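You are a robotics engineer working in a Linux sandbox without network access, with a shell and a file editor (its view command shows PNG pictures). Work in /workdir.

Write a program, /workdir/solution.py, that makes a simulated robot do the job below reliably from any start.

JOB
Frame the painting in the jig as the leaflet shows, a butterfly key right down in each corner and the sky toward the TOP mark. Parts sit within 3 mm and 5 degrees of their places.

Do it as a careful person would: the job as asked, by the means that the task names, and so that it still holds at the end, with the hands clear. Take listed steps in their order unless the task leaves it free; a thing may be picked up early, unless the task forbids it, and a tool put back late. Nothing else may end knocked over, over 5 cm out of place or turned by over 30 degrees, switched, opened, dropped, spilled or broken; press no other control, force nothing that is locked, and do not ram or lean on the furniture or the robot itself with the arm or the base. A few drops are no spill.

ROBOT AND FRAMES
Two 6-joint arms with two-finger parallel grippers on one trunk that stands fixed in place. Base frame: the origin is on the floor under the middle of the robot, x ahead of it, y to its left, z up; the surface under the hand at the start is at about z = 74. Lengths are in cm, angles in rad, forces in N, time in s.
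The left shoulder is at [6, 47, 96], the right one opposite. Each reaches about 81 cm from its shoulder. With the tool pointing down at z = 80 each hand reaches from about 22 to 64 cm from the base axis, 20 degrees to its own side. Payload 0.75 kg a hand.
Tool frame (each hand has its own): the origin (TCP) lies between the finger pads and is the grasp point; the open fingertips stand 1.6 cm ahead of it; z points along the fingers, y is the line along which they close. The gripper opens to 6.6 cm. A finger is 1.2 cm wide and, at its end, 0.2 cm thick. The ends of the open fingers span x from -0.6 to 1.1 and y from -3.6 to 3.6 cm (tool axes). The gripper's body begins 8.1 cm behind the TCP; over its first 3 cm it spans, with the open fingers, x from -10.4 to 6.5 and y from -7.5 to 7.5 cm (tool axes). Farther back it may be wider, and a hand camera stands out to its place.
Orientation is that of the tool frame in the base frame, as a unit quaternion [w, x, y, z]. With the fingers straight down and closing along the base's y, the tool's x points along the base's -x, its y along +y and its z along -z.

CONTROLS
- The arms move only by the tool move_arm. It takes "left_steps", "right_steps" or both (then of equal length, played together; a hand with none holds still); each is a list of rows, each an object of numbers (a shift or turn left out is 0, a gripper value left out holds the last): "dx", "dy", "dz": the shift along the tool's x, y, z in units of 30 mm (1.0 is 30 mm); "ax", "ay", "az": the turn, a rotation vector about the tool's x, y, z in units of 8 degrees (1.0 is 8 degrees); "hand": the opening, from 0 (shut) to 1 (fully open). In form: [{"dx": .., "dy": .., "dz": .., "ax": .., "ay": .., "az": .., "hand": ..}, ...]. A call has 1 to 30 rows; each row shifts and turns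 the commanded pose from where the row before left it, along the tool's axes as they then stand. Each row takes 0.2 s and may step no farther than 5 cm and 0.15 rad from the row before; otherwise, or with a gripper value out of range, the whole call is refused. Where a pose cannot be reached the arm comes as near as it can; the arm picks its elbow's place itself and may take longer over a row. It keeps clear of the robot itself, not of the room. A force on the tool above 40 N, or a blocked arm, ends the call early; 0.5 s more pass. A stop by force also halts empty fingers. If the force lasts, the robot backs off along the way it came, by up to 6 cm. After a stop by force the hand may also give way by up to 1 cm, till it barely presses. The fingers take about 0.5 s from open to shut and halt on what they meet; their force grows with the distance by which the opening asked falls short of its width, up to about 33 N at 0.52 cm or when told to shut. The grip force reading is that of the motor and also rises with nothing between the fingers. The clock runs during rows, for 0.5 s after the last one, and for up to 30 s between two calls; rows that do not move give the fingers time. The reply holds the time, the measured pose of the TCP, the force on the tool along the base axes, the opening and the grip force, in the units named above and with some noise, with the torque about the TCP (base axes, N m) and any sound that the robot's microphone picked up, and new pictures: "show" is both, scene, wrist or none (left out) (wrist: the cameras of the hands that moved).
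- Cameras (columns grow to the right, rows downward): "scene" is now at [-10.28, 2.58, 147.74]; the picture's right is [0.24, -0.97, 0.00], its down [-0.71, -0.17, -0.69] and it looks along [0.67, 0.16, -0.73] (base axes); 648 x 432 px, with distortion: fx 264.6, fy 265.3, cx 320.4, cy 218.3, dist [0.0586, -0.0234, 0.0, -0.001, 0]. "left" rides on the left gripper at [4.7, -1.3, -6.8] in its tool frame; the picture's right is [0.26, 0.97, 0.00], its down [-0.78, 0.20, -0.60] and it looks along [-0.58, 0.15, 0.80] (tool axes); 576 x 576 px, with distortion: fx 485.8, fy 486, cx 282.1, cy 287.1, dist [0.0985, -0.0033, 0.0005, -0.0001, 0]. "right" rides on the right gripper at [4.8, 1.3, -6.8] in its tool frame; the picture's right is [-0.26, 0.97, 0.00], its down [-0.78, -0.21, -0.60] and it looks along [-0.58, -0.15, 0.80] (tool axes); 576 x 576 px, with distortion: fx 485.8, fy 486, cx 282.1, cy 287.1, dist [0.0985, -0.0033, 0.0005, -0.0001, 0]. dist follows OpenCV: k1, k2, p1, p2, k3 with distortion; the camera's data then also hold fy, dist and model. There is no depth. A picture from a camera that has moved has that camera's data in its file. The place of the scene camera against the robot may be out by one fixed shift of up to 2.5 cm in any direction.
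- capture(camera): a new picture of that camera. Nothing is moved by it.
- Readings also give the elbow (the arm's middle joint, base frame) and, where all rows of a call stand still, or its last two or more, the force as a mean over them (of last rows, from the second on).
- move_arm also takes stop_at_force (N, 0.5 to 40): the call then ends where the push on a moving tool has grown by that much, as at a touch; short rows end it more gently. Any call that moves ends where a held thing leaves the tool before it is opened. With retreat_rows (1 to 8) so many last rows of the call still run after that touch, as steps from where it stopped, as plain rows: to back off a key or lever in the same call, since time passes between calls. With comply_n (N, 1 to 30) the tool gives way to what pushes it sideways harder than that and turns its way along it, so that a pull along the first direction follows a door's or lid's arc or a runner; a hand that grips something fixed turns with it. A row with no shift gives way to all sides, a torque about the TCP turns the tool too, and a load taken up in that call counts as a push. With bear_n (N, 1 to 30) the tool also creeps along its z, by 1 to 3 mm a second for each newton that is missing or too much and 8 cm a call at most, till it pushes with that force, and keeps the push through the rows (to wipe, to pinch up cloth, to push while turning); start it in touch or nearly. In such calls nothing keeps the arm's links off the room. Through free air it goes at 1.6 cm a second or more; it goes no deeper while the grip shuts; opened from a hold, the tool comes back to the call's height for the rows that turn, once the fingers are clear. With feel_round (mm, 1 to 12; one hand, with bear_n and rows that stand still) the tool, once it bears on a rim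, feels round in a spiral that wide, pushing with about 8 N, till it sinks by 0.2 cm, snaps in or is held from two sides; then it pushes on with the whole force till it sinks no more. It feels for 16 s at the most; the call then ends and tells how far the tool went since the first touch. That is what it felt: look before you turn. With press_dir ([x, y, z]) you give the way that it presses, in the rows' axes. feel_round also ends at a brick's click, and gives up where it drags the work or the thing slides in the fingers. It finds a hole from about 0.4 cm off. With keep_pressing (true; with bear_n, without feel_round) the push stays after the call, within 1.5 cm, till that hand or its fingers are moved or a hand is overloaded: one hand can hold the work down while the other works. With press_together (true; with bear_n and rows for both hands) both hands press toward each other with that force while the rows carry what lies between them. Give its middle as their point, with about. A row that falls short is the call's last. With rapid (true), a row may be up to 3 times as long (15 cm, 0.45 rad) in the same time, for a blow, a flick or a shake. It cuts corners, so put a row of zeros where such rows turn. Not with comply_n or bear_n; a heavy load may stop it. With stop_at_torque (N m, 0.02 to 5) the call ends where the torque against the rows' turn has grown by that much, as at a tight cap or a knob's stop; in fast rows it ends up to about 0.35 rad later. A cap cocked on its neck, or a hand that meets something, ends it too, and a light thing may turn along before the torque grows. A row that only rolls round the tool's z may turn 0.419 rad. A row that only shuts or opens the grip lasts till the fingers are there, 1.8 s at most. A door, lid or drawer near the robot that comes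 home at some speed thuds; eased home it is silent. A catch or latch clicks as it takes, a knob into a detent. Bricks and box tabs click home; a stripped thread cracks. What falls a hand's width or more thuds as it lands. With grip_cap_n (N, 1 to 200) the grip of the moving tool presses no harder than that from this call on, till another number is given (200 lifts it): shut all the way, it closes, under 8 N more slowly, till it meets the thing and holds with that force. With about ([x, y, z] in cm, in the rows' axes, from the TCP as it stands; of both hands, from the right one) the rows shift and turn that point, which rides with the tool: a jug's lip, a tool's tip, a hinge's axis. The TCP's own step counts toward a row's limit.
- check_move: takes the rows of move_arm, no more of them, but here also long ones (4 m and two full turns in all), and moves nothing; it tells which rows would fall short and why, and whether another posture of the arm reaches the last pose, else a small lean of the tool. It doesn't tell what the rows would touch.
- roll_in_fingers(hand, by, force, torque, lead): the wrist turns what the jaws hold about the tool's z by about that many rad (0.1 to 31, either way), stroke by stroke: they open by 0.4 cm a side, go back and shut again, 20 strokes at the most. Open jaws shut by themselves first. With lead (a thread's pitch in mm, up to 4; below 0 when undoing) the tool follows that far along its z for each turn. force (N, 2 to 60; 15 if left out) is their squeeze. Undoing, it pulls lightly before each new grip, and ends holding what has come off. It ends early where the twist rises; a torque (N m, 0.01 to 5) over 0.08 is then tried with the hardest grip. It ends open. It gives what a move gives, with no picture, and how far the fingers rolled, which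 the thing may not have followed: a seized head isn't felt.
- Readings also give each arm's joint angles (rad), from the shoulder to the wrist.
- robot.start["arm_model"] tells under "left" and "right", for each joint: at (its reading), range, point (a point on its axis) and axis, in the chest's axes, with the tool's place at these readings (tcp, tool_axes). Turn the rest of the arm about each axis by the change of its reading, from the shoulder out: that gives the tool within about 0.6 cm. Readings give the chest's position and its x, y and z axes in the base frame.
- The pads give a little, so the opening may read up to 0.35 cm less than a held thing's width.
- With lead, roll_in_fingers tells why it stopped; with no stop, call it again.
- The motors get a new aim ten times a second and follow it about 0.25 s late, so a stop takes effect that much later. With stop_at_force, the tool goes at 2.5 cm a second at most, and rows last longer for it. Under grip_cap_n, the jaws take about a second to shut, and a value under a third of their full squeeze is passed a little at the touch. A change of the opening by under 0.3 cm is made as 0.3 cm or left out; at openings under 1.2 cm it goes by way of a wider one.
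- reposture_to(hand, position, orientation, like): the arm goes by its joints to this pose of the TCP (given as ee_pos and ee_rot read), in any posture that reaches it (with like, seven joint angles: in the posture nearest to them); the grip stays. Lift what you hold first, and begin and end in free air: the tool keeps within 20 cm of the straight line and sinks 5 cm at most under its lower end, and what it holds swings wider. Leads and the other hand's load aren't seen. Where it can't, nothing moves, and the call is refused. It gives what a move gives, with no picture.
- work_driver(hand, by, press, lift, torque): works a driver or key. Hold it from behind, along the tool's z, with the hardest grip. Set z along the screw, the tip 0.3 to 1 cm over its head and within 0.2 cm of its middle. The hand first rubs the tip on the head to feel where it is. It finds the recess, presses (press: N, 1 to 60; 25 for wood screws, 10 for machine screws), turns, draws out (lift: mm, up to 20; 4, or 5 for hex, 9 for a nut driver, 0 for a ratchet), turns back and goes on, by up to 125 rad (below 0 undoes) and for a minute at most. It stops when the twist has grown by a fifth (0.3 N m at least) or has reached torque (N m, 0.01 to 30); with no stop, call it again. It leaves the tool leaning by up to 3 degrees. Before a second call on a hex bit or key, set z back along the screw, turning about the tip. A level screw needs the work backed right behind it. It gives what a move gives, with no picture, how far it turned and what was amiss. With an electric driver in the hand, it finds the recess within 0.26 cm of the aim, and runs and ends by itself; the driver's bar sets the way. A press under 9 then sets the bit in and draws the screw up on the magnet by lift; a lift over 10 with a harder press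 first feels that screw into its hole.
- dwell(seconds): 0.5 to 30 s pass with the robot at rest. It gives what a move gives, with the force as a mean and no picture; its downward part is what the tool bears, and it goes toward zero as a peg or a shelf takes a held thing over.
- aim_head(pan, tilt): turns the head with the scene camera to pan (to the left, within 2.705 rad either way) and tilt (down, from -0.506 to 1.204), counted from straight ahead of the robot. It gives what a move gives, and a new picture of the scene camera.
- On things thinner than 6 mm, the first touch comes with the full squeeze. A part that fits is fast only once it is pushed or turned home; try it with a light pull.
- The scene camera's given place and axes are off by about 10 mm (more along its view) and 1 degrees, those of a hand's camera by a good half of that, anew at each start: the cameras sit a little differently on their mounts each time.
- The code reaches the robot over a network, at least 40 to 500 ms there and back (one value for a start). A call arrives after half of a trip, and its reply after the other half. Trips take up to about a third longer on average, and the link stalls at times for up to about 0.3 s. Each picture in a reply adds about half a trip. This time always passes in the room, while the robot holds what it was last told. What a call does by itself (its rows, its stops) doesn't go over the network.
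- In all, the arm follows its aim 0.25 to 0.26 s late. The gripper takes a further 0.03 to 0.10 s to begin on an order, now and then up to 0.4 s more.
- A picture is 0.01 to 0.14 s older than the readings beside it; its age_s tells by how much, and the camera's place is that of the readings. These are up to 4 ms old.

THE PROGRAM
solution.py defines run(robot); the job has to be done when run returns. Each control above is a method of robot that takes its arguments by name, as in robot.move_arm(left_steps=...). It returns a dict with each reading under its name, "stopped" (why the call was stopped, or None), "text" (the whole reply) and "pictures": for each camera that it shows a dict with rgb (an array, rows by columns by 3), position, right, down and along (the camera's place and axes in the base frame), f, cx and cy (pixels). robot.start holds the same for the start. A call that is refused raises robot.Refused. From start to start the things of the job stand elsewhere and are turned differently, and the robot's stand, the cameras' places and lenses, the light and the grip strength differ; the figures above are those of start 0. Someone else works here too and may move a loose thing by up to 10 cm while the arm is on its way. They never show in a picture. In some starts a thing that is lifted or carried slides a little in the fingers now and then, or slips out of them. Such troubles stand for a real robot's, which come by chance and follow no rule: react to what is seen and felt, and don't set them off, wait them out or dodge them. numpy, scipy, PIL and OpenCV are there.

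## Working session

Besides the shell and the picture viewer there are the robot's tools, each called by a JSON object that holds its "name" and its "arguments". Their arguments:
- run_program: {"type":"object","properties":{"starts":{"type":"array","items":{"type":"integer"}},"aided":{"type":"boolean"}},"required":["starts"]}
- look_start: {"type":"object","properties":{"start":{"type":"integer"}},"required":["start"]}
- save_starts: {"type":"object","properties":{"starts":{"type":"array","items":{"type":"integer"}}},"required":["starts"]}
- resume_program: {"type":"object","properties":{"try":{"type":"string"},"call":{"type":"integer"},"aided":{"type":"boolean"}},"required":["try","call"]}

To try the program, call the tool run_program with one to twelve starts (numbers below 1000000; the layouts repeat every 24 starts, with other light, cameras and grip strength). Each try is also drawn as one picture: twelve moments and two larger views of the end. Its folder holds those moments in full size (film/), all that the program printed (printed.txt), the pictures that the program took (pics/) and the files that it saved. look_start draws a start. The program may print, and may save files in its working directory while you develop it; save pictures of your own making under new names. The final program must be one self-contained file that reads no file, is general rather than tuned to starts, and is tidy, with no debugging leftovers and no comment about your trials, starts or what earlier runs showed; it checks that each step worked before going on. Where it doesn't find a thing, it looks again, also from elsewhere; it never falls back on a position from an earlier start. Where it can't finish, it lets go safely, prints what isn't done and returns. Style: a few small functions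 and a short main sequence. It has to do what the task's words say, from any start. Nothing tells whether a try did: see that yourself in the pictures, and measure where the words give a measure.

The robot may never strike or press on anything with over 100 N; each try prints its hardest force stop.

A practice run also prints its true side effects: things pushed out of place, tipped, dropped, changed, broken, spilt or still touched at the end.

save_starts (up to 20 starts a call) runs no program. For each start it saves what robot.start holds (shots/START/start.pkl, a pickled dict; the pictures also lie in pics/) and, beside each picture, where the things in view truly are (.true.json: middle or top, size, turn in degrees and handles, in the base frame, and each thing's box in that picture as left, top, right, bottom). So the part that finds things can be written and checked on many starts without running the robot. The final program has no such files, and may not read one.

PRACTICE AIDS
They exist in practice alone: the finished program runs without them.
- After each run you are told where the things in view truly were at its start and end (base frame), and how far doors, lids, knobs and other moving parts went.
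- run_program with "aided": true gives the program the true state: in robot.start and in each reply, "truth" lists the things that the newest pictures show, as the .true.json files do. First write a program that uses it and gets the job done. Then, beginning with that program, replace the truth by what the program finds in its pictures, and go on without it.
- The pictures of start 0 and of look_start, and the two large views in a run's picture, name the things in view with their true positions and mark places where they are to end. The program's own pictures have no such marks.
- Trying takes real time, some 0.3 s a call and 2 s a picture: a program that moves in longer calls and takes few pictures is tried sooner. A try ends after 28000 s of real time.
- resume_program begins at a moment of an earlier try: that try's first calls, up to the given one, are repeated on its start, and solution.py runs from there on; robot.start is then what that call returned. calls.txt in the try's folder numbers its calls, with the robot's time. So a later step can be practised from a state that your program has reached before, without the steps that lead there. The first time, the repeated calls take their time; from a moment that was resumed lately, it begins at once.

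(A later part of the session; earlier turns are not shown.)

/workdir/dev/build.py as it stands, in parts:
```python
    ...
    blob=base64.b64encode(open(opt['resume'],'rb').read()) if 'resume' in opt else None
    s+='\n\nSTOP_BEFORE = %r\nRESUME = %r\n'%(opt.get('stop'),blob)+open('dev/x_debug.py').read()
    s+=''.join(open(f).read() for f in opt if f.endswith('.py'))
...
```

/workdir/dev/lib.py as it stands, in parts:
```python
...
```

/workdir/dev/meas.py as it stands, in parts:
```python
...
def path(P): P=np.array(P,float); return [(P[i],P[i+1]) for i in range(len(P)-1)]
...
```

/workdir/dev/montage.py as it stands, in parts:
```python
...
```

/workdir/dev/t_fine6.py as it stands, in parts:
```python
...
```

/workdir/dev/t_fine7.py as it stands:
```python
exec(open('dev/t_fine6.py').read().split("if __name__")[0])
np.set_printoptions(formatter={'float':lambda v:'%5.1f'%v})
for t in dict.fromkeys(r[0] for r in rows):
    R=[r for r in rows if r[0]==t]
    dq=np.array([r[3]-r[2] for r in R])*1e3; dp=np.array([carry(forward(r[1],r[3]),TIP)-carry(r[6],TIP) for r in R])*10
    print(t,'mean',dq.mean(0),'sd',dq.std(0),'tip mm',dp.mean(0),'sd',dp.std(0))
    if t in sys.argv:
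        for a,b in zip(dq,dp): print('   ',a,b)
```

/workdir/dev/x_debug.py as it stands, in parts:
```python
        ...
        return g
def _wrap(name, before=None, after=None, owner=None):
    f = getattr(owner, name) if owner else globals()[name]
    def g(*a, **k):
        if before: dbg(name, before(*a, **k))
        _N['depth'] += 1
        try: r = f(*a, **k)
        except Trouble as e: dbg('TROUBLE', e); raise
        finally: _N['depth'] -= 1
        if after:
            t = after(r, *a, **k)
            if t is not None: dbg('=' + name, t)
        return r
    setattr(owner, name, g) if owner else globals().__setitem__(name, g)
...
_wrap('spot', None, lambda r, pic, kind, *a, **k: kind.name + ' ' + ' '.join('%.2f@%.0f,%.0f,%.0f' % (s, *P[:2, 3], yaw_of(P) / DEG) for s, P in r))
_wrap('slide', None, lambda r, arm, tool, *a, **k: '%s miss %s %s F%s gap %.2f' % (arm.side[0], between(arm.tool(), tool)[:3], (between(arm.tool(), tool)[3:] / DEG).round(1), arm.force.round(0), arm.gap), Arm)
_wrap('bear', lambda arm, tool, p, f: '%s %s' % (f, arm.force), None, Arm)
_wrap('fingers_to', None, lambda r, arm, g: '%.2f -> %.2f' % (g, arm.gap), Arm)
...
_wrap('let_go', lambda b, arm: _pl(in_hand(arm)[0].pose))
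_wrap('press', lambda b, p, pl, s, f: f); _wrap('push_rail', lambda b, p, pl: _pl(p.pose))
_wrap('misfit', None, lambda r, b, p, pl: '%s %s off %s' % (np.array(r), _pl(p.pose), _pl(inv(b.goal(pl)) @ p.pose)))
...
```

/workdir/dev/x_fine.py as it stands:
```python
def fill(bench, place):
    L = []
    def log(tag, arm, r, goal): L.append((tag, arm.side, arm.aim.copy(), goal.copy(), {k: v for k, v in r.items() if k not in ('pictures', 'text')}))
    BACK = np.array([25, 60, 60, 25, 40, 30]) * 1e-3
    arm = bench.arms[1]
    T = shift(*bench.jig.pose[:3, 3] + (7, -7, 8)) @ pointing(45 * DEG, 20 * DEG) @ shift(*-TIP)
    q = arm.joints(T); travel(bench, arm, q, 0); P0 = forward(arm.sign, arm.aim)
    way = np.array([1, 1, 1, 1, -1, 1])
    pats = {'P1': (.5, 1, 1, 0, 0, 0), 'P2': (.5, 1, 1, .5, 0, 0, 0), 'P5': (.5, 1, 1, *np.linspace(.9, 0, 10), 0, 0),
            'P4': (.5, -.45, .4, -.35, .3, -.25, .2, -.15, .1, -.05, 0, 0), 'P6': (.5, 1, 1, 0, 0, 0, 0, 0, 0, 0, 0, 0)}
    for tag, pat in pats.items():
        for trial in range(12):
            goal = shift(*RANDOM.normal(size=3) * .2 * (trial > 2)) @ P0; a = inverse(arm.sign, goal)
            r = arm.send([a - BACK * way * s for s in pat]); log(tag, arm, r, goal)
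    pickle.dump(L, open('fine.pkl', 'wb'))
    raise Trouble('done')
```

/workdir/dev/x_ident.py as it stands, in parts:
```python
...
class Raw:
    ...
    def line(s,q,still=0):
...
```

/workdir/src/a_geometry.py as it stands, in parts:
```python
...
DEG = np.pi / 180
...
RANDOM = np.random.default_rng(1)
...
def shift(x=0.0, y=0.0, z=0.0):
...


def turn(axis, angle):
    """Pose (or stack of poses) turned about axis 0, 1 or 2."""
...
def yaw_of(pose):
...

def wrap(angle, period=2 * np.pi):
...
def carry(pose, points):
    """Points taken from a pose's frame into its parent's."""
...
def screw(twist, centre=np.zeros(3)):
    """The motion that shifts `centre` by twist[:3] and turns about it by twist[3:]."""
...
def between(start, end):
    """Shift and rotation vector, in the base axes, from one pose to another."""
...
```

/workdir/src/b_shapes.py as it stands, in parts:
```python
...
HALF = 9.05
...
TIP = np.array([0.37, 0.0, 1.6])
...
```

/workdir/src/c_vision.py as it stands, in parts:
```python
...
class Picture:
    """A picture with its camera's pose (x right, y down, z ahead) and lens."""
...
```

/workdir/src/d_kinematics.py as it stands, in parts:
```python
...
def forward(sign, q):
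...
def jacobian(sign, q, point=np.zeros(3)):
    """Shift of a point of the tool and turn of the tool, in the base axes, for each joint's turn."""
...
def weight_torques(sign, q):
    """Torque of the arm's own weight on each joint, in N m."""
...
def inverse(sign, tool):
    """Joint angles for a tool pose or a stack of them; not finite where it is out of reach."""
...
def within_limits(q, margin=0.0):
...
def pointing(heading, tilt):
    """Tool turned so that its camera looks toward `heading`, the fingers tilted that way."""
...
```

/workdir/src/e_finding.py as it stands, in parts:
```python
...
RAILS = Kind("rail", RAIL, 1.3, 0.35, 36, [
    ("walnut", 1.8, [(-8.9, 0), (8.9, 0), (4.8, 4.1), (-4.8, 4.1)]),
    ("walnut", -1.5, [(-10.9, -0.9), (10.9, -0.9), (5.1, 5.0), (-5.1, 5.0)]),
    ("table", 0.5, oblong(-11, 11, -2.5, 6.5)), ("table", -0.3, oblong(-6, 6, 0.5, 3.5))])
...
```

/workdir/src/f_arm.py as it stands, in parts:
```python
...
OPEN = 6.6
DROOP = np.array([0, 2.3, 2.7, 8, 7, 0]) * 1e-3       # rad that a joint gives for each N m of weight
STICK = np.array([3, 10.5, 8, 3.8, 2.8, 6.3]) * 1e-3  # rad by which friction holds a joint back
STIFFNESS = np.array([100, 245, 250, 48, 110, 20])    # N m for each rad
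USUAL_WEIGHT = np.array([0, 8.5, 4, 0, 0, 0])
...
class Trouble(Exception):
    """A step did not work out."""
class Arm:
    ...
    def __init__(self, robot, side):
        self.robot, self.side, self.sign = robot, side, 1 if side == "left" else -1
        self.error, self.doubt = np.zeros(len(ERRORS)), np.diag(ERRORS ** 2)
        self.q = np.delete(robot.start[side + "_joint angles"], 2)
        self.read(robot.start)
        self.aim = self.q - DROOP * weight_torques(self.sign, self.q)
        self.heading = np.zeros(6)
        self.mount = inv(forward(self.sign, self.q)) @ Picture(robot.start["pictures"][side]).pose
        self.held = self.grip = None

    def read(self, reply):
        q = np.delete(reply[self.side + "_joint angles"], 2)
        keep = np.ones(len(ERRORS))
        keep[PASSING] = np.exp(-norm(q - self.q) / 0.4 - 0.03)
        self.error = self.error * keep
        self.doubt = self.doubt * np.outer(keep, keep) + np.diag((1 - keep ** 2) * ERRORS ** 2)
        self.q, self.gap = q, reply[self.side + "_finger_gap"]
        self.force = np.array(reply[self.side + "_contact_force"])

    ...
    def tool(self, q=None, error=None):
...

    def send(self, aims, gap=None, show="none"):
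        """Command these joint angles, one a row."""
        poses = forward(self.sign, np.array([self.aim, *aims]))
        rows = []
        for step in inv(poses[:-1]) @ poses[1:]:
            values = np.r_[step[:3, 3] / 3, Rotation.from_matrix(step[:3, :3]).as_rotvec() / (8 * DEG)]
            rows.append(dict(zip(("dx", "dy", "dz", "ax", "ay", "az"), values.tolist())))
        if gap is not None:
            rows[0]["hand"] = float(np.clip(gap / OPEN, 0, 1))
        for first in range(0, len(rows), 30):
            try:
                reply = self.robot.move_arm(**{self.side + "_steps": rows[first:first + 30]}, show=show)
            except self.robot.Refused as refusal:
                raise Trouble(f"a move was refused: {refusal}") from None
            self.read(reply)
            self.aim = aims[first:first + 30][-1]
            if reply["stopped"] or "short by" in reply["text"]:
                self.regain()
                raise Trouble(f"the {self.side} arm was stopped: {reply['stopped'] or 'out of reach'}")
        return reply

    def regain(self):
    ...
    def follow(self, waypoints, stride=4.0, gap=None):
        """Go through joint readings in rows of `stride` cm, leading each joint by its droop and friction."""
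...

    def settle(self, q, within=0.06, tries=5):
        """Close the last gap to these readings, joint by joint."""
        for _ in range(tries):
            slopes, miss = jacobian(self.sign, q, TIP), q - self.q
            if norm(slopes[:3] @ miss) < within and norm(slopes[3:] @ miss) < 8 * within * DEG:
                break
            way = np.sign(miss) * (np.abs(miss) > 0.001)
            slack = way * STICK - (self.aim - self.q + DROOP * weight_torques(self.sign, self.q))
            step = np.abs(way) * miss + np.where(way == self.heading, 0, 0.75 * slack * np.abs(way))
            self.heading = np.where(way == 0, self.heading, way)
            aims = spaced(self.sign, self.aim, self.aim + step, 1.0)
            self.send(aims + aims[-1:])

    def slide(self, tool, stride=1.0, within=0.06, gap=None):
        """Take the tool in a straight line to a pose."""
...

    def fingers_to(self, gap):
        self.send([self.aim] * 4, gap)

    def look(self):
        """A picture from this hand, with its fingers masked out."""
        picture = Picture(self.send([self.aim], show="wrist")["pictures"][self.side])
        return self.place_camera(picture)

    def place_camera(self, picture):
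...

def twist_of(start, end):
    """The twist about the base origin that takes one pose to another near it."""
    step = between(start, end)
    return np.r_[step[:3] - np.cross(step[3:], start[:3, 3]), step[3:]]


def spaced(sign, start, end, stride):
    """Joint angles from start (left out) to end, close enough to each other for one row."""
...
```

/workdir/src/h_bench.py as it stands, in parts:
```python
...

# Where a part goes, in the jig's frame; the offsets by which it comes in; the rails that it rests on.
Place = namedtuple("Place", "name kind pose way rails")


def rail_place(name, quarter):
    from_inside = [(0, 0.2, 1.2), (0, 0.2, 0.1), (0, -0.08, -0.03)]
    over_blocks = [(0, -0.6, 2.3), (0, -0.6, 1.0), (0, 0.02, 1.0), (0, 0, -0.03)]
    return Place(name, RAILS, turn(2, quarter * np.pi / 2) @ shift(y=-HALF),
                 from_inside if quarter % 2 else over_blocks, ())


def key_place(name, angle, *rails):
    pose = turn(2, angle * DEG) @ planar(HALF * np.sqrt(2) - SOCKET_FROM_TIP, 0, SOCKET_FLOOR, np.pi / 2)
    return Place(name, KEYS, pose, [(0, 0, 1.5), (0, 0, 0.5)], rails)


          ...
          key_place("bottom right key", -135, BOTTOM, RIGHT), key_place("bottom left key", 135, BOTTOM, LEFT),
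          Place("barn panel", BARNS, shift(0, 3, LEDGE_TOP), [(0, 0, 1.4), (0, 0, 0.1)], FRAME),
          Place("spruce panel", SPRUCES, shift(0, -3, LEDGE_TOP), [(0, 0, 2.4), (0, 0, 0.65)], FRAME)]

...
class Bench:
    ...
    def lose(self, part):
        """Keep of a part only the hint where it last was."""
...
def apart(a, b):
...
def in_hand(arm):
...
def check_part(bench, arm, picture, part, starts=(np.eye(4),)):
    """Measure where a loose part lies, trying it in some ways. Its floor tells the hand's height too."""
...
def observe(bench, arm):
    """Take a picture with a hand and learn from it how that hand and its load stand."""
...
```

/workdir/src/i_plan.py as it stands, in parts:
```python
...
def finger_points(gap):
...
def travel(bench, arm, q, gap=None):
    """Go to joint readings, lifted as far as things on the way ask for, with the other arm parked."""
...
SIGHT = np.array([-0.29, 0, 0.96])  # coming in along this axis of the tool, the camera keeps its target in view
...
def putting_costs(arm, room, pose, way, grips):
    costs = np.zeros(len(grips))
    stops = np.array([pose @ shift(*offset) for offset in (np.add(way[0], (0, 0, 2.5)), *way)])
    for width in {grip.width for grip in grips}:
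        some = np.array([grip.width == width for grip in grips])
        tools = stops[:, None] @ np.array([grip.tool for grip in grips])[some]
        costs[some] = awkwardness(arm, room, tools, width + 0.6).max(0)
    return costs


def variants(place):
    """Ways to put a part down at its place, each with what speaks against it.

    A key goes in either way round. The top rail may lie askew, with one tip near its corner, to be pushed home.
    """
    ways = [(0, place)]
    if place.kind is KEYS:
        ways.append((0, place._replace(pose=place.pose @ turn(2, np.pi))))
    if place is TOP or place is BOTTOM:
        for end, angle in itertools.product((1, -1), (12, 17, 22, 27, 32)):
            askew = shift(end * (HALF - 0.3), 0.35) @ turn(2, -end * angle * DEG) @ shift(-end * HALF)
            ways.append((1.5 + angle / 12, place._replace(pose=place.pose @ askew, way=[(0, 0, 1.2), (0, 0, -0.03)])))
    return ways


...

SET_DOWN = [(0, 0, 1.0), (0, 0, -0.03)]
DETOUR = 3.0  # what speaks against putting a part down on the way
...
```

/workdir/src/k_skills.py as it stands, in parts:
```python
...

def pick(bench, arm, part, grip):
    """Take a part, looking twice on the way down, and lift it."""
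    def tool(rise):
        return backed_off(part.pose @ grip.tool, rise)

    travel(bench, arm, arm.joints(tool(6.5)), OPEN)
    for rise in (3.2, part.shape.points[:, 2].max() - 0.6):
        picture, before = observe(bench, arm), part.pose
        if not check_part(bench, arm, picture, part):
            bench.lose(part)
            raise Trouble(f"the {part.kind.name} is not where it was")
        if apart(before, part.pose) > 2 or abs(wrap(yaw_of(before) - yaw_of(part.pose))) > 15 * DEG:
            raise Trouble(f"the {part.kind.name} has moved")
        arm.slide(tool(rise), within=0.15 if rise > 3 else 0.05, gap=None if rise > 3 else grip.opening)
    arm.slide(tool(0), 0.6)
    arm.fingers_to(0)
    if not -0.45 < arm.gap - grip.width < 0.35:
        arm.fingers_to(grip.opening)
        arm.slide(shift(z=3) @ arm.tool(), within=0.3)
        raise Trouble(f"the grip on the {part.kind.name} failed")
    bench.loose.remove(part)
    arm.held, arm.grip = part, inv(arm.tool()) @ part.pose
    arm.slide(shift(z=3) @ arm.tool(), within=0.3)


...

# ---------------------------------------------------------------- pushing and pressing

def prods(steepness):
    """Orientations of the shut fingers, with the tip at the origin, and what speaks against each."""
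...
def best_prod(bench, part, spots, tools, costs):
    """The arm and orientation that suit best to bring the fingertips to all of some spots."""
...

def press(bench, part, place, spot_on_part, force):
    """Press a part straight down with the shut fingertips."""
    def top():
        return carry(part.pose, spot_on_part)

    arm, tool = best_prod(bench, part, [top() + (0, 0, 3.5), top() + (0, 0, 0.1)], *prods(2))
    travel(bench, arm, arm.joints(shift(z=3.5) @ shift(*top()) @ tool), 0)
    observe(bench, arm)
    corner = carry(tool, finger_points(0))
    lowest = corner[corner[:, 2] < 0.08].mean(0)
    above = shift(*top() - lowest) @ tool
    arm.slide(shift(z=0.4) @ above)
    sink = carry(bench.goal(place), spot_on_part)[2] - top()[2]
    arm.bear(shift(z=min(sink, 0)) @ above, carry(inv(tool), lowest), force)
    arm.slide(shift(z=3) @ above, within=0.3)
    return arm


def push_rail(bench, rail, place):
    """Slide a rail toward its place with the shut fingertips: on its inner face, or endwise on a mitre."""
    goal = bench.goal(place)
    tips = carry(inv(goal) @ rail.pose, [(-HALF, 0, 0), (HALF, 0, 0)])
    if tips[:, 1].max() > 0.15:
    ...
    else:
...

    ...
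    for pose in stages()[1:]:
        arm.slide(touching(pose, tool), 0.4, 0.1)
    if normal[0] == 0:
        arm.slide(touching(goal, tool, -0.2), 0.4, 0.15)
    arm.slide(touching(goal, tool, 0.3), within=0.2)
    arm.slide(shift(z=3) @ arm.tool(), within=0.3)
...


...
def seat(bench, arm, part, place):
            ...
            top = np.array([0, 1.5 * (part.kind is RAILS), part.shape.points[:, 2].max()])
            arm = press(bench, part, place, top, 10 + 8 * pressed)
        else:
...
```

{"name": "resume_program", "arguments": {"try": "014_start12", "call": 275}}

```text
start 12: the program ran to its end; ended at 427 s after 5 calls; force stops 0; side effects: none; picture: runs/017_start12/film.png
truly, at the start (base frame, cm): walnut rail middle [30.1, 24.8, 74.9], turned 8.0 degrees; butterfly key middle [57.7, -1.5, 74.8], turned 54.0 degrees; walnut rail middle [29.5, 35.1, 74.9], turned 14.0 degrees; butterfly key middle [48.6, -18.4, 74.8], turned -110.0 degrees; walnut rail middle [36.3, 47.3, 74.9], turned 5.0 degrees; butterfly key middle [52.7, -7.0, 74.8], turned 71.0 degrees; walnut rail middle [49.0, 31.3, 74.9], turned -124.0 degrees; butterfly key middle [51.7, -26.0, 74.8], turned 60.0 degrees; barn panel middle [32.5, -25.0, 75.0], turned -44.0 degrees; spruce panel middle [34.6, -12.6, 75.0], turned -102.0 degrees; floor slat middle [30.7, 54.3, 74.7], turned -1.0 degrees; floor slat middle [30.7, 60.9, 74.7], turned 1.0 degrees; carrier end middle [46.0, 60.5, 81.5], turned -180.0 degrees; floor slat middle [30.7, 67.5, 74.7], turned 0.0 degrees
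truly, at the end (base frame, cm): walnut rail middle [47.2, 8.0, 76.1], turned 90.0 degrees; butterfly key middle [57.7, -1.5, 74.8], turned 54.0 degrees; walnut rail middle [40.2, 15.0, 76.1], turned 180.0 degrees; butterfly key middle [48.6, -18.4, 74.8], turned -110.0 degrees; walnut rail middle [40.1, 1.1, 76.1], turned 0.0 degrees; butterfly key middle [52.7, -7.0, 74.8], turned 71.0 degrees; walnut rail middle [33.2, 8.2, 76.1], turned -90.0 degrees; butterfly key middle [51.7, -26.0, 74.8], turned 60.0 degrees; barn panel middle [32.5, -25.0, 75.0], turned -44.0 degrees; spruce panel middle [34.6, -12.6, 75.0], turned -102.0 degrees; floor slat middle [30.7, 54.3, 74.7], turned -1.0 degrees; floor slat middle [30.7, 60.9, 74.7], turned 1.0 degrees; carrier end middle [46.0, 60.5, 81.5], turned -180.0 degrees; floor slat middle [30.7, 67.5, 74.7], turned 0.0 degrees; bit holder middle [26.7, 75.5, 74.8], turned 0.0 degrees; handle key middle [28.1, 84.2, 77.3], turned 0.0 degrees
Stopped: a move was refused: row 4 steps farther than a row can; nothing moved
```

```bash
cd /workdir; python3 dev/t_fine7.py 017 P1 P5 P4
```

```text
Traceback (most recent call last):
  File "/workdir/dev/t_fine7.py", line 1, in <module>
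    exec(open('dev/t_fine6.py').read().split("if __name__")[0])
    ~~~~^^^^^^^^^^^^^^^^^^^^^^^^^^^^^^^^^^^^^^^^^^^^^^^^^^^^^^^
  File "<string>", line 3, in <module>
IndexError: list index out of range
```

```bash
cd /workdir; sed -i 's/BACK = np.array(\[25, 60, 60, 25, 40, 30\])/BACK = np.array([20, 55, 45, 20, 35, 25])/' dev/x_fine.py; python3 dev/build.py resume=runs/014_start12/state_275.pkz dev/x_fine.py
```

```text
(no output)
```

{"name": "resume_program", "arguments": {"try": "014_start12", "call": 275}}

```text
start 12: the program ran to its end; ended at 427 s after 5 calls; force stops 0; side effects: none; picture: runs/018_start12/film.png
truly, at the start (base frame, cm): walnut rail middle [30.1, 24.8, 74.9], turned 8.0 degrees; butterfly key middle [57.7, -1.5, 74.8], turned 54.0 degrees; walnut rail middle [29.5, 35.1, 74.9], turned 14.0 degrees; butterfly key middle [48.6, -18.4, 74.8], turned -110.0 degrees; walnut rail middle [36.3, 47.3, 74.9], turned 5.0 degrees; butterfly key middle [52.7, -7.0, 74.8], turned 71.0 degrees; walnut rail middle [49.0, 31.3, 74.9], turned -124.0 degrees; butterfly key middle [51.7, -26.0, 74.8], turned 60.0 degrees; barn panel middle [32.5, -25.0, 75.0], turned -44.0 degrees; spruce panel middle [34.6, -12.6, 75.0], turned -102.0 degrees; floor slat middle [30.7, 54.3, 74.7], turned -1.0 degrees; floor slat middle [30.7, 60.9, 74.7], turned 1.0 degrees; carrier end middle [46.0, 60.5, 81.5], turned -180.0 degrees; floor slat middle [30.7, 67.5, 74.7], turned 0.0 degrees
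truly, at the end (base frame, cm): walnut rail middle [47.2, 8.0, 76.1], turned 90.0 degrees; butterfly key middle [57.7, -1.5, 74.8], turned 54.0 degrees; walnut rail middle [40.2, 15.0, 76.1], turned 180.0 degrees; butterfly key middle [48.6, -18.4, 74.8], turned -110.0 degrees; walnut rail middle [40.1, 1.1, 76.1], turned 0.0 degrees; butterfly key middle [52.7, -7.0, 74.8], turned 71.0 degrees; walnut rail middle [33.2, 8.2, 76.1], turned -90.0 degrees; butterfly key middle [51.7, -26.0, 74.8], turned 60.0 degrees; barn panel middle [32.5, -25.0, 75.0], turned -44.0 degrees; spruce panel middle [34.6, -12.6, 75.0], turned -102.0 degrees; floor slat middle [30.7, 54.3, 74.7], turned -1.0 degrees; floor slat middle [30.7, 60.9, 74.7], turned 1.0 degrees; carrier end middle [46.0, 60.5, 81.5], turned -180.0 degrees; floor slat middle [30.7, 67.5, 74.7], turned 0.0 degrees; bit holder middle [26.7, 75.5, 74.8], turned 0.0 degrees; handle key middle [28.1, 84.2, 77.3], turned 0.0 degrees
Stopped: a move was refused: row 4 steps farther than a row can; nothing moved
```

```bash
cd /workdir; python3 dev/t_fine7.py 018 P1 P5 P4
```

```text
Traceback (most recent call last):
  File "/workdir/dev/t_fine7.py", line 1, in <module>
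    exec(open('dev/t_fine6.py').read().split("if __name__")[0])
    ~~~~^^^^^^^^^^^^^^^^^^^^^^^^^^^^^^^^^^^^^^^^^^^^^^^^^^^^^^^
  File "<string>", line 3, in <module>
IndexError: list index out of range
```

```bash
cd /workdir; sed -i 's/BACK = np.array(\[20, 55, 45, 20, 35, 25\])/BACK = np.array([18, 50, 40, 20, 35, 25])/' dev/x_fine.py; python3 - <<'E'
import sys; sys.path.insert(0,'dev')
from lib import *
q=np.array([.85,.87,1.05,0,.81,.16]); way=np.array([1,1,1,1,-1,1])
for B in ([20, 55, 45, 20, 35, 25],[18, 50, 40, 20, 35, 25],[18, 48, 36, 20, 36, 25]):
    print(norm(between(forward(-1,q),forward(-1,q-np.array(B)*way*1e-3))[:3]))
E
python3 dev/build.py resume=runs/014_start12/state_275.pkz dev/x_fine.py
```

```text
5.260830952099082
4.710013731704408
4.413597926324058
```

{"name": "resume_program", "arguments": {"try": "014_start12", "call": 275}}

```text
start 12: the program ran to its end; ended at 589 s after 64 calls; force stops 0; side effects: none; picture: runs/019_start12/film.png
truly, at the start (base frame, cm): walnut rail middle [30.1, 24.8, 74.9], turned 8.0 degrees; butterfly key middle [57.7, -1.5, 74.8], turned 54.0 degrees; walnut rail middle [29.5, 35.1, 74.9], turned 14.0 degrees; butterfly key middle [48.6, -18.4, 74.8], turned -110.0 degrees; walnut rail middle [36.3, 47.3, 74.9], turned 5.0 degrees; butterfly key middle [52.7, -7.0, 74.8], turned 71.0 degrees; walnut rail middle [49.0, 31.3, 74.9], turned -124.0 degrees; butterfly key middle [51.7, -26.0, 74.8], turned 60.0 degrees; barn panel middle [32.5, -25.0, 75.0], turned -44.0 degrees; spruce panel middle [34.6, -12.6, 75.0], turned -102.0 degrees; floor slat middle [30.7, 54.3, 74.7], turned -1.0 degrees; floor slat middle [30.7, 60.9, 74.7], turned 1.0 degrees; carrier end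 middle [46.0, 60.5, 81.5], turned -180.0 degrees; floor slat middle [30.7, 67.5, 74.7], turned 0.0 degrees
truly, at the end (base frame, cm): walnut rail middle [47.2, 8.0, 76.1], turned 90.0 degrees; butterfly key middle [57.7, -1.5, 74.8], turned 54.0 degrees; walnut rail middle [40.2, 15.0, 76.1], turned 180.0 degrees; butterfly key middle [48.6, -18.4, 74.8], turned -110.0 degrees; walnut rail middle [40.1, 1.1, 76.1], turned 0.0 degrees; butterfly key middle [52.7, -7.0, 74.8], turned 71.0 degrees; walnut rail middle [33.2, 8.2, 76.1], turned -90.0 degrees; butterfly key middle [51.7, -26.0, 74.8], turned 60.0 degrees; barn panel middle [32.5, -25.0, 75.0], turned -44.0 degrees; spruce panel middle [34.6, -12.6, 75.0], turned -102.0 degrees; floor slat middle [30.7, 54.3, 74.7], turned -1.0 degrees; floor slat middle [30.7, 60.9, 74.7], turned 1.0 degrees; carrier end middle [46.0, 60.5, 81.5], turned -180.0 degrees; floor slat middle [30.7, 67.5, 74.7], turned 0.0 degrees; bit holder middle [26.7, 75.5, 74.8], turned 0.0 degrees; handle key middle [28.1, 84.2, 77.3], turned 0.0 degrees
Stopped: done
```

```bash
cd /workdir; python3 dev/t_fine7.py 019 P1 P5 P4
```

```text
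P1 mean [ -3.5  16.4   0.4  -3.7   5.0  -2.5] sd [  1.0   3.2   6.9   1.6   4.8   2.8] tip mm [  0.3  -4.3 -11.0] sd [  0.7   0.6   1.1]
    [ -2.9  17.2  -5.2  -3.2  10.5  -0.2] [  0.1  -3.7  -9.9]
    [ -3.5  10.9  10.9  -4.4  -2.3  -4.8] [ -0.1  -4.8 -10.8]
    [ -5.0  14.4  -0.0  -1.2   6.9  -7.1] [  0.6  -4.6  -9.8]
    [ -4.6  14.5   5.7  -3.5   1.1  -3.8] [  0.5  -5.0 -11.5]
    [ -2.5  17.9   4.9  -5.6   5.9   1.8] [ -1.0  -5.2 -13.6]
    [ -3.4  15.4   6.9  -1.2   2.7  -3.3] [ -0.8  -4.8 -12.6]
    [ -2.1  12.8   6.8  -5.5  -1.8   1.8] [ -0.1  -3.8 -10.5]
    [ -3.5  18.1  -4.2  -3.7   6.0  -2.3] [  0.9  -3.6 -10.4]
    [ -3.9  16.3  -0.2  -6.2   3.2  -1.5] [  1.1  -4.2 -10.4]
    [ -5.3  16.6   0.7  -2.1   3.2  -5.8] [  1.1  -4.6 -11.1]
    [ -2.0  18.4  -5.8  -4.4  11.9  -0.1] [ -0.4  -3.7 -10.6]
    [ -3.6  24.1 -15.0  -3.7  13.2  -4.7] [  1.4  -3.2 -10.9]
P2 mean [ -2.9  13.4   5.7  -5.4   1.4   0.3] sd [  1.4   2.7   3.0   3.1   2.4   2.3] tip mm [ -0.0  -4.4 -10.8] sd [  0.4   0.5   1.1]
P5 mean [ -2.3  17.2  -1.0  -8.4   4.0   0.6] sd [  0.8   2.4   5.5   2.0   4.1   2.9] tip mm [  0.7  -3.9 -10.9] sd [  0.4   0.5   0.7]
    [ -4.0  15.9  -0.0  -6.8   5.0  -2.4] [  1.1  -4.7 -10.5]
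    [ -2.8  12.3  10.9  -8.9  -4.9   3.2] [  0.4  -4.7 -11.4]
    [ -3.5  18.9  -4.9  -7.0   6.4  -3.1] [  1.3  -4.0 -10.7]
    [ -2.4  14.1   2.6  -6.9   2.0  -2.6] [  0.3  -3.9 -10.0]
    [ -1.8  18.2  -4.3 -10.4   6.7   3.5] [  0.8  -3.8 -10.6]
    [ -2.5  18.4  -1.1  -6.3   5.2  -0.7] [  0.2  -4.0 -11.7]
    [ -2.2  17.1  -3.4  -6.4   6.4  -2.8] [  0.5  -3.5 -10.2]
    [ -2.1  16.6  -1.4 -10.3   5.3   2.3] [  0.7  -4.1 -10.5]
    [ -0.4  20.7  -6.6 -13.3   7.6   6.3] [  0.6  -3.4 -11.3]
    [ -2.3  18.5  -4.1  -8.3   4.2   0.2] [  1.0  -3.3 -10.6]
    [ -2.0  15.8   8.3  -7.9  -4.3   3.0] [  0.0  -4.1 -12.8]
    [ -2.1  20.4  -8.2  -8.0   7.9   0.4] [  1.0  -3.2 -10.6]
P4 mean [  2.1  28.0  11.3  -6.2  -0.6   5.6] sd [  1.9   4.6   4.1   2.3   4.6   1.9] tip mm [ -4.3  -4.8 -21.9] sd [  1.2   1.3   3.9]
    [ -0.2  21.4   6.8  -1.9  -1.9   3.4] [ -2.2  -3.4 -16.0]
    [  0.5  28.2   3.9  -5.2   7.1   4.4] [ -3.3  -4.9 -19.9]
    [  1.5  28.0  10.0  -6.8   0.1   5.3] [ -3.7  -4.9 -21.5]
    [  4.7  31.5  10.7  -4.6   1.6   7.3] [ -6.2  -4.0 -24.1]
    [  4.3  22.6   6.6  -8.8   2.0   6.6] [ -4.2  -3.0 -16.9]
    [ -0.9  23.5   8.2  -6.3   6.4   4.8] [ -2.7  -6.0 -18.6]
    [ -0.4  37.3  15.7 -11.1  -1.7   8.3] [ -3.9  -8.1 -29.3]
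    [  3.6  33.6  16.0  -4.9  -1.2   6.8] [ -6.4  -5.5 -27.1]
    [  2.6  26.4  13.5  -6.2   1.5   2.4] [ -5.0  -5.2 -21.9]
    [  2.4  32.1  16.9  -4.3  -7.9   4.3] [ -5.2  -4.9 -26.0]
    [  4.3  26.8  15.1  -8.2  -7.0   4.6] [ -4.9  -3.8 -22.0]
    [  2.2  24.6  12.1  -5.8  -6.4   8.6] [ -3.5  -3.5 -19.7]
P6 mean [ -0.4  15.0   8.4  -8.4  -3.9   3.3] sd [  1.0   2.8   5.9   1.8   5.8   2.1] tip mm [ -0.7  -3.6 -12.3] sd [  0.7   0.3   0.5]
```

```bash
cd /workdir; cp -r src dev/src_v1; python3 - <<'E'
p='src/f_arm.py'; s=open(p).read()
# refined joint readings
s=s.replace('''        self.q = np.delete(robot.start[side + "_joint angles"], 2)
''','''        self.q = self.angles(robot.start)
''')
s=s.replace('''    def read(self, reply):
        q = np.delete(reply[self.side + "_joint angles"], 2)
''','''    def angles(self, reply):
        """The joint readings, which are coarse, refined by the reading of the tool's pose."""
        q, pose = np.delete(reply[self.side + "_joint angles"], 2), shift(*reply[self.side + "_ee_pos"])
        pose[:3, :3] = Rotation.from_quat(np.roll(reply[self.side + "_ee_rot"], -1)).as_matrix()
        weights = np.repeat([0.06, 1], 3)
        slopes = jacobian(self.sign, q) * weights[:, None]
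        return q + np.linalg.solve(slopes.T @ slopes + np.eye(6),
                                   slopes.T @ (weights * between(forward(self.sign, q), pose)))

    def read(self, reply):
        q = self.angles(reply)
''')
a=s.index('    def settle('); b=s.index('    def fingers_to')
s=s[:a]+'''    def slide(self, tool, stride=1.0, gap=None):
        """Take the tool to a pose in a roughly straight line."""
        start = self.tool()
        twist = between(start, tool)
        count = 1 + int(norm(twist[:3]) / 2)
        self.follow([self.joints(screw(twist * (i + 1) / count, start[:3, 3]) @ start) for i in range(count)],
                    stride, gap)

    def bear(self, point, force):
        """Press straight down with a point of the tool for a moment, by aiming beyond it."""
        rest, push = self.aim, -0.01 * force * jacobian(self.sign, self.q, point)[2] / STIFFNESS
        self.send([rest + share * push for share in (0.2, 0.4, 0.6, 0.8, 1, 1, 1)])
        self.send([rest + share * push for share in (0.6, 0.2, 0, 0)])

'''+s[b:]
s=s.replace('''def twist_of(start, end):''','''class Glide:
    """A straight run of the fingertips to a pose, during which every joint keeps turning its own way.

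    Friction then holds each joint back by the same amount every time, and that amount is learnt and led.
    """

    def __init__(self, arm, tool, way):
        spins = RANDOM.normal(size=(4000, 3)) * 0.5 * DEG
        twists = np.c_[np.tile(way / norm(way), (len(spins), 1)), spins]
        rates = np.linalg.solve(jacobian(arm.sign, arm.joints(tool), TIP), twists.T).T
        idle = np.maximum(1 - np.abs(rates) / BRISK, 0)
        self.arm, self.rates = arm, rates[(3 * (idle ** 2).sum(1) + norm(spins / DEG, axis=1) ** 2).argmin()]
        self.lead = np.sign(self.rates) * STICK

    def short_of(self, tool, distance):
        return self.arm.joints(tool) - distance * self.rates

    def aim_for(self, q):
        return q + self.lead - DROOP * weight_torques(self.arm.sign, q)

    def to(self, tool, distance, gap=None):
        """Stop some way short of a pose, after backing off for a run-up if there is no room for one."""
        arm, q = self.arm, self.short_of(tool, distance)
        aims = [arm.aim]
        if ((q - arm.q) / (np.sign(self.rates) * np.maximum(np.abs(self.rates), BRISK))).min() < 0.6:
            arm.follow([q - RUN_UP * self.rates], 1.5)
            aims = [arm.aim, *spaced(arm.sign, arm.aim, self.aim_for(q - RUN_UP * self.rates), 4.0)]
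        self.run(aims[1:] + spaced(arm.sign, aims[-1], self.aim_for(q), 0.7), gap)
        self.lead = self.lead + 0.9 * (q - arm.q)

    def on(self, distance):
        """Go on by some distance, which may end in a touch."""
        self.run(spaced(self.arm.sign, self.arm.aim, self.arm.aim + distance * self.rates, 0.25))

    def run(self, aims, gap=None):
        self.arm.heading = np.sign(self.rates)
        self.arm.send(aims + aims[-1:] * 2, gap)

    def miss(self, tool, distance, points):
        """How far, at worst, some points of the tool are beside where they should be, and how far above."""
        off = carry(self.arm.tool(), points) - carry(self.arm.tool(self.short_of(tool, distance)), points)
        return norm(off[:, :2], axis=1).max(), off[:, 2].mean()


def twist_of(start, end):''')
s=s.replace('''STICK = np.array([3, 10.5, 8, 3.8, 2.8, 6.3]) * 1e-3  # rad by which friction holds a joint back
''','''STICK = np.array([3.5, 13, 9, 3.8, 3.3, 6.3]) * 1e-3  # rad by which friction holds a joint back
BRISK = np.array([3, 9, 9, 4, 7, 4]) * 1e-3           # rad for each cm at which a joint turns steadily
RUN_UP = 2.5
''')
s=s.replace('''        picture = Picture(self.send([self.aim], show="wrist")["pictures"][self.side])
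        return self.place_camera(picture)
''','''        reply = self.robot.capture(camera=self.side)
        self.read(reply)
        return self.place_camera(Picture(reply["pictures"][self.side]))
''')
s=s.replace('''def send(self, aims, gap=None, show="none"):''','''def send(self, aims, gap=None):''').replace(''', show=show)''',''', show="none")''').replace('''out of reach'}")
        return reply
''','''out of reach'}")
''')
open(p,'w').write(s)
E
grep -n "capture" dev/*.py | head; python3 - <<'E'
import sys; sys.path.insert(0,'/workdir/dev')
from lib import *
class A: 
    def __init__(s,sign): s.sign=sign
    def joints(s,t): return inverse(s.sign,t)
for sign,pos,h,t in ((-1,(48,0,77),45,20),(-1,(57,-8,77),45,-20),(1,(35,20,77),0,-10),(1,(30,44,77),90,0),(-1,(43,-8,77),-135,-30),(1,(57,5,77),-45,30)):
    T=shift(*pos)@pointing(h*DEG,t*DEG)@shift(*-TIP); a=A(sign)
    for way in ([0,0,-1],T[:3,:3]@SIGHT,[1,0,0]):
        g=Glide(a,T,np.array(way,float)); J=jacobian(sign,a.joints(T),TIP)
        print(a.joints(T),(g.rates*1e3).round(1),(J[3:]@g.rates/DEG), carry(forward(sign,g.short_of(T,3)),TIP)-pos+3*np.array(way))
E
```

```text
[ 0.85  0.96  0.98 -0.03  0.85  0.08] [ -2.8  13.8   9.   10.2 -26.7  -7. ] [0.44 0.17 0.05] [-0.03 -0.09  0.02]
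[ 0.85  0.96  0.98 -0.03  0.85  0.08] [ -2.9  39.8 -51.2   9.4  11.9  -8. ] [0.2  0.28 0.05] [-0.13 -0.15 -0.09]
[ 0.85  0.96  0.98 -0.03  0.85  0.08] [-13.4  28.5 -57.1   6.9  28.  -17.4] [ 0.01  0.   -0.02] [-0.11 -0.22 -0.  ]
[0.67  nan  nan  nan  nan  nan] [nan nan nan nan nan nan] [nan nan nan] [nan nan nan]
[0.67  nan  nan  nan  nan  nan] [nan nan nan nan nan nan] [nan nan nan] [nan nan nan]
[0.67  nan  nan  nan  nan  nan] [nan nan nan nan nan nan] [nan nan nan] [nan nan nan]
[0.68 0.55 1.77 0.13 0.97 0.6 ] [ -3.3  18.9   8.6  10.5 -32.6 -12. ] [-0.5  -0.04  0.1 ] [-0.05  0.1   0.03]
[0.68 0.55 1.77 0.13 0.97 0.6 ] [ -3.   28.2  -8.3   3.6 -12.6  -7. ] [ 0.13  0.38 -0.01] [-0.08  0.08 -0.05]
[0.68 0.55 1.77 0.13 0.97 0.6 ] [-14.4  18.7 -36.3  -5.   19.   -9.6] [ 0.04 -0.02 -0.01] [-0.01  0.16 -0.01]
[ 0.11  0.13  2.51 -0.    0.5   1.68] [  2.8  36.7   8.   -6.5 -50.   10.3] [ 0.14 -0.32  0.1 ] [-0.19 -0.03  0.06]
[ 0.11  0.13  2.51 -0.    0.5   1.68] [-14.1  34.7   8.5   5.3 -47.9 -17.5] [-0.17 -0.26  0.07] [-0.18  0.07  0.05]
[ 0.11  0.13  2.51 -0.    0.5   1.68] [ -6.2  21.7 -36.7   4.   16.3  -9.1] [-0.1   0.09  0.04] [-0.03  0.05 -0.03]
[ 0.82  0.61  1.78 -0.07  0.24 -3.04] [  2.7  25.   -7.4 -31.3  -9.   34.9] [-0.48  0.16 -0.25] [-0.09 -0.02 -0.01]
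[ 0.82  0.61  1.78 -0.07  0.24 -3.04] [ -2.9  28.1 -11.   23.6 -17.7 -25.2] [0.18 0.19 0.16] [ 0.   -0.12 -0.04]
[ 0.82  0.61  1.78 -0.07  0.24 -3.04] [-16.8  15.4 -31.6  37.8  15.1 -52. ] [-0.02 -0.04  0.01] [-0.06 -0.05  0.01]
[ 0.67  0.98  1.01  0.1   0.64 -0.18] [ -2.9  21.3  -8.4  15.7  -7.1 -15.1] [-0.12  0.46 -0.19] [-0.04  0.06 -0.  ]
[ 0.67  0.98  1.01  0.1   0.64 -0.18] [  3.1  42.1 -60.5 -11.8  17.8  14.7] [ 0.13 -0.09  0.19] [-0.19  0.17 -0.09]
[ 0.67  0.98  1.01  0.1   0.64 -0.18] [-11.1  31.8 -64.2   4.7  32.4 -11.4] [-0.02 -0.04  0.02] [-0.18  0.23  0.01]
```

```bash
cd /workdir; python3 - <<'E'
p='src/f_arm.py'; s=open(p).read()
a=s.index('class Glide'); b=s.index('def twist_of')
s=s[:a]+'''class Glide:
    """A straight run of the fingertips to a pose, during which every joint keeps turning its own way.

    Friction then holds each joint back by the same amount every time, and that amount is learnt and led.
    `goal` is a function that gives the tool's pose at the end, by the newest knowledge.
    """

    def __init__(self, arm, goal, way):
        q, spins = arm.joints(goal()), RANDOM.normal(size=(4000, 3)) * 0.5 * DEG
        twists = np.c_[np.tile(way / norm(way), (len(spins), 1)), spins]
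        rates = np.linalg.solve(jacobian(arm.sign, q, TIP), twists.T).T
        costs = 3 * (np.maximum(1 - np.abs(rates) / BRISK, 0) ** 2).sum(1) + norm(spins / DEG, axis=1) ** 2
        best = (costs + 9 * ~within_limits(q - 6 * rates, 0.03)).argmin()
        self.arm, self.goal, self.twist, self.ways = arm, goal, twists[best], np.sign(rates[best])
        self.lead = self.ways * STICK

    def pose(self, short):
        """The tool's pose so far short of the goal."""
        goal = self.goal()
        return screw(-self.twist * np.repeat([short, min(short, 4.5)], 3), carry(goal, TIP)) @ goal

    def aim_for(self, q):
        return q + self.lead - DROOP * weight_torques(self.arm.sign, q)

    def to(self, short, gap=None):
        """Stop so far short of the goal, after backing off for a run-up if there is no room for one."""
        arm, q = self.arm, self.arm.joints(self.pose(short))
        if ((q - arm.q) * self.ways / BRISK).min() < 0.3:
            back = arm.joints(self.pose(short + RUN_UP))
            arm.follow([back], 1.5)
        else:
            back = arm.q
        aims = spaced(arm.sign, arm.aim, self.aim_for(back), 4.0)
        self.run(aims + spaced(arm.sign, aims[-1], self.aim_for(q), 0.7), gap)
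        self.lead = self.lead + 0.9 * (q - arm.q)

    def on(self, short, beyond=0.0):
        """Go on from a stop to the goal, or aim beyond it where that ends in a touch."""
        arm = self.arm
        end = self.pose(self.miss(short)[1] / self.twist[2] - beyond if self.twist[2] else -beyond)
        step = arm.joints(end) - arm.joints(self.pose(short))
        self.run(spaced(arm.sign, arm.aim, arm.aim + step, 0.25))

    def run(self, aims, gap=None):
        self.arm.heading = self.ways
        self.arm.send(aims + aims[-1:] * 2, gap)

    def miss(self, short, points=TIP[None]):
        """How far, at worst, some points of the tool are beside where they should be, and how far above."""
        off = carry(self.arm.tool(), points) - carry(self.pose(short), points)
        above = off[:, 2].mean()
        if self.twist[2]:
            off -= above * self.twist[:3] / self.twist[2]
        return norm(off[:, :2], axis=1).max(), above


'''+s[b:]
open(p,'w').write(s)

p='src/h_bench.py'; s=open(p).read()
s=s.replace('''# Where a part goes, in the jig's frame; the offsets by which it comes in; the rails that it rests on.
''','''# Where a part goes, in the jig's frame; its offsets from there at the last look and when it is let go;
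# the rails that it rests on.
''')
a=s.index('def rail_place'); b=s.index('def key_place')
s=s[:a]+'''def rail_place(name, quarter):
    along_blocks, between_mitres = [(0, -0.02, 1.05), (0, -0.07, 0)], [(0, -0.36, 2.0), (0, 0.03, 0)]
    return Place(name, RAILS, turn(2, quarter * np.pi / 2) @ shift(y=-HALF),
                 along_blocks if quarter % 2 else between_mitres, ())


'''+s[b:]
s=s.replace("[(0, 0, 1.5), (0, 0, 0.5)]","[(0, 0, 1.37), (0, 0, 0.5)]").replace("[(0, 0, 1.4), (0, 0, 0.1)]","[(0, 0, 1.2), (0, 0, 0.1)]").replace("[(0, 0, 2.4), (0, 0, 0.65)]","[(0, -0.03, 1.2), (0, 0.02, 0.65)]")
open(p,'w').write(s)

p='src/i_plan.py'; s=open(p).read()
s=s.replace("way=[(0, 0, 1.2), (0, 0, -0.03)]","way=SET_DOWN").replace("SET_DOWN = [(0, 0, 1.0), (0, 0, -0.03)]","SET_DOWN = [(0, 0, 1.0), (0, 0, 0)]")
s=s.replace("np.add(way[0], (0, 0, 2.5))","np.add(way[0], (0, 0, 3.3))")
open(p,'w').write(s)

p='src/k_skills.py'; s=open(p).read()
a=s.index('def pick('); b=s.index('# ---------------------------------------------------------------- pushing')
s=s[:a]+'''def rise(arm, height=3.0):
    arm.slide(shift(z=height) @ arm.tool())


def pick(bench, arm, part, grip):
    """Take a part, looking twice on the way down, and lift it."""
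    way = (part.pose @ grip.tool)[:3, :3] @ SIGHT
    glide = Glide(arm, lambda: part.pose @ grip.tool, way)
    clear = part.shape.points[:, 2].max() + 0.4 - carry(grip.tool, finger_points(0))[:, 2].min()
    far, near, hover = np.array([6.5, 3.2, clear]) / -way[2]
    travel(bench, arm, arm.joints(glide.pose(far)), OPEN)
    for stop, gap in ((near, OPEN), (hover, grip.opening)):
        picture, before = observe(bench, arm), part.pose
        if not check_part(bench, arm, picture, part):
            bench.lose(part)
            raise Trouble(f"the {part.kind.name} is not where it was")
        if apart(before, part.pose) > 2 or abs(wrap(yaw_of(before) - yaw_of(part.pose))) > 15 * DEG:
            raise Trouble(f"the {part.kind.name} has moved")
        glide.to(stop, gap)
    for attempt in range(5):
        if glide.miss(hover)[0] < 0.12 + 0.02 * attempt:
            break
        glide.to(hover)
    glide.on(hover)
    arm.fingers_to(0)
    if not -0.45 < arm.gap - grip.width < 0.35:
        arm.fingers_to(grip.opening)
        rise(arm)
        raise Trouble(f"the grip on the {part.kind.name} failed")
    bench.loose.remove(part)
    arm.held, arm.grip = part, inv(arm.tool()) @ part.pose
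    rise(arm)


def put(bench, arm, place):
    """Bring the held part in along its way, watching both it and its place, and let go once it is down."""
    first, last = np.array(place.way)
    observe(bench, arm)
    glide = Glide(arm, lambda: bench.goal(place) @ shift(*last) @ inv(arm.grip),
                  bench.goal(place)[:3, :3] @ (last - first))
    hover, corners = norm(last - first), np.concatenate(arm.held.shape.solids)
    slack = 0.5 if place.way is SET_DOWN else 0.13 if place.kind is RAILS else 0.07
    travel(bench, arm, arm.joints(glide.pose(hover + 3.3)))
    observe(bench, arm)
    glide.to(hover + 1.2)
    observe(bench, arm)
    for attempt in range(14):
        glide.to(hover)
        if glide.miss(hover, carry(arm.grip, corners))[0] < 1.5 * slack + 0.01 * attempt:
            observe(bench, arm)
        beside, above = glide.miss(hover, carry(arm.grip, corners))
        if beside < slack + 0.01 * attempt and -0.15 < above < 0.3:
            glide.on(hover, 0.15 * (last[2] == 0))
            if glide.miss(0)[1] < 0.25:
                return let_go(bench, arm)
    rise(arm)
    raise Trouble(f"the {place.kind.name} does not go in")


def let_go(bench, arm):
    """Open the fingers a little and draw them up."""
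    part, = in_hand(arm)
    arm.fingers_to(min(arm.gap + 1.1, OPEN))
    arm.held = None
    bench.loose.append(part)
    rise(arm)


'''+s[b:]
a=s.index('def press('); b=s.index('def push_rail')
s=s[:a]+'''def press(bench, part, spot_on_part, force):
    """Press a part straight down with the shut fingertips."""
    top = carry(part.pose, spot_on_part)
    arm, tool = best_prod(bench, part, [top + (0, 0, 4), top + (0, 0, 0.1)], *prods(2))
    corners = carry(tool, finger_points(0))
    lowest = corners[corners[:, 2] < 0.08].mean(0)
    glide = Glide(arm, lambda: shift(*top - lowest) @ tool, np.array([0, 0, -1.0]))
    travel(bench, arm, arm.joints(glide.pose(4)), 0)
    observe(bench, arm)
    glide.to(1.5)
    for attempt in range(5):
        glide.to(0.3)
        if glide.miss(0.3)[0] < 0.1 + 0.02 * attempt:
            break
    glide.on(0.3, 0.3)
    arm.bear(carry(inv(tool), lowest), force)
    rise(arm)
    return arm


'''+s[b:]
s=s.replace("press(bench, part, place, top,","press(bench, part, top,")
s=s.replace(", 0.4, 0.1)",", 0.4)").replace(", 0.4, 0.15)",", 0.4)").replace(", within=0.2)",")").replace("arm.slide(shift(z=3) @ arm.tool(), within=0.3)","rise(arm)")
open(p,'w').write(s)

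p='dev/x_debug.py'; s=open(p).read()
s=s.replace("_wrap('bear', lambda arm, tool, p, f: '%s %s' % (f, arm.force), None, Arm)","""_wrap('bear', lambda arm, p, f: '%s z%.2f' % (f, carry(arm.tool(), p)[2]), lambda r, arm, p, f: carry(arm.tool(), p), Arm)
def _gl(g, short):
    t, P = g.arm.tool(), g.pose(short)
    return '%s %.1f off %s %s F%s' % (g.arm.side[0], short, carry(t, TIP) - carry(P, TIP), (between(P, t)[3:] / DEG).round(1), g.arm.force.round(0))
_wrap('to', None, lambda r, g, short, *a: _gl(g, short), Glide); _wrap('on', lambda g, short, *a: _gl(g, short), lambda r, g, short, *a: _gl(g, 0), Glide)""")
s=s.replace("_wrap('press', lambda b, p, pl, s, f: f)","_wrap('press', lambda b, p, s, f: '%s %s' % (f, carry(p.pose, s)))")
s=s.replace("def _wrap(name","_QUIET = []\ndef _wrap(name")
a=s.index("_wrap('slide'"); b=s.index("\n",a)
s=s[:a]+s[b+1:]
open(p,'w').write(s)
E
python3 dev/build.py resume=runs/014_start12/state_275.pkz stop="bottom right"
```

```text
(no output)
```

{"name": "resume_program", "arguments": {"try": "014_start12", "call": 275}}

```text
start 12: the program ran to its end; ended at 421 s after 3 calls; force stops 0; side effects: none; picture: runs/020_start12/film.png
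truly, at the start (base frame, cm): walnut rail middle [30.1, 24.8, 74.9], turned 8.0 degrees; butterfly key middle [57.7, -1.5, 74.8], turned 54.0 degrees; walnut rail middle [29.5, 35.1, 74.9], turned 14.0 degrees; butterfly key middle [48.6, -18.4, 74.8], turned -110.0 degrees; walnut rail middle [36.3, 47.3, 74.9], turned 5.0 degrees; butterfly key middle [52.7, -7.0, 74.8], turned 71.0 degrees; walnut rail middle [49.0, 31.3, 74.9], turned -124.0 degrees; butterfly key middle [51.7, -26.0, 74.8], turned 60.0 degrees; barn panel middle [32.5, -25.0, 75.0], turned -44.0 degrees; spruce panel middle [34.6, -12.6, 75.0], turned -102.0 degrees; floor slat middle [30.7, 54.3, 74.7], turned -1.0 degrees; floor slat middle [30.7, 60.9, 74.7], turned 1.0 degrees; carrier end middle [46.0, 60.5, 81.5], turned -180.0 degrees; floor slat middle [30.7, 67.5, 74.7], turned 0.0 degrees
truly, at the end (base frame, cm): walnut rail middle [47.2, 8.0, 76.1], turned 90.0 degrees; butterfly key middle [57.7, -1.5, 74.8], turned 54.0 degrees; walnut rail middle [40.2, 15.0, 76.1], turned 180.0 degrees; butterfly key middle [48.6, -18.4, 74.8], turned -110.0 degrees; walnut rail middle [40.1, 1.1, 76.1], turned 0.0 degrees; butterfly key middle [52.7, -7.0, 74.8], turned 71.0 degrees; walnut rail middle [33.2, 8.2, 76.1], turned -90.0 degrees; butterfly key middle [51.7, -26.0, 74.8], turned 60.0 degrees; barn panel middle [32.5, -25.0, 75.0], turned -44.0 degrees; spruce panel middle [34.6, -12.6, 75.0], turned -102.0 degrees; frame leaflet middle [73.1, 10.5, 87.3], turned -87.0 degrees; floor slat middle [30.7, 54.3, 74.7], turned -1.0 degrees; floor slat middle [30.7, 60.9, 74.7], turned 1.0 degrees; carrier end middle [46.0, 60.5, 81.5], turned -180.0 degrees; floor slat middle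 [30.7, 67.5, 74.7], turned 0.0 degrees; bit holder middle [26.7, 75.5, 74.8], turned 0.0 degrees
Traceback (most recent call last):
  File "solution.py", line 1799, in run
    try: _run(r)
         ~~~~^^^
  File "solution.py", line 1699, in run
    fill(bench, place)
    ~~~~^^^^^^^^^^^^^^
  File "solution.py", line 1789, in fill
    _fill(bench, place)
    ~~~~~^^^^^^^^^^^^^^
  File "solution.py", line 1678, in fill
    part, arm, grip, way = plan(bench, find(bench, place.kind), place)
                                       ~~~~^^^^^^^^^^^^^^^^^^^
  File "solution.py", line 1449, in find
    inspect(bench, carry(hint.pose, hint.shape.points.mean(0)), 20 if kind is KEYS else 27)
    ~~~~~~~^^^^^^^^^^^^^^^^^^^^^^^^^^^^^^^^^^^^^^^^^^^^^^^^^^^^^^^^^^^^^^^^^^^^^^^^^^^^^^^^
  File "solution.py", line 1732, in g
    try: r = f(*a, **k)
             ~^^^^^^^^^
  File "solution.py", line 1412, in inspect
    picture = observe(bench, arm)
  File "solution.py", line 1087, in observe
    picture = arm.look()
  File "solution.py", line 759, in look
    self.read(reply)
    ~~~~~~~~~^^^^^^^
  File "solution.py", line 640, in read
    q = self.angles(reply)
  File "solution.py", line 632, in angles
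    q, pose = np.delete(reply[self.side + "_joint angles"], 2), shift(*reply[self.side + "_ee_pos"])
                        ~~~~~^^^^^^^^^^^^^^^^^^^^^^^^^^^^^
KeyError: 'right_joint angles'
```

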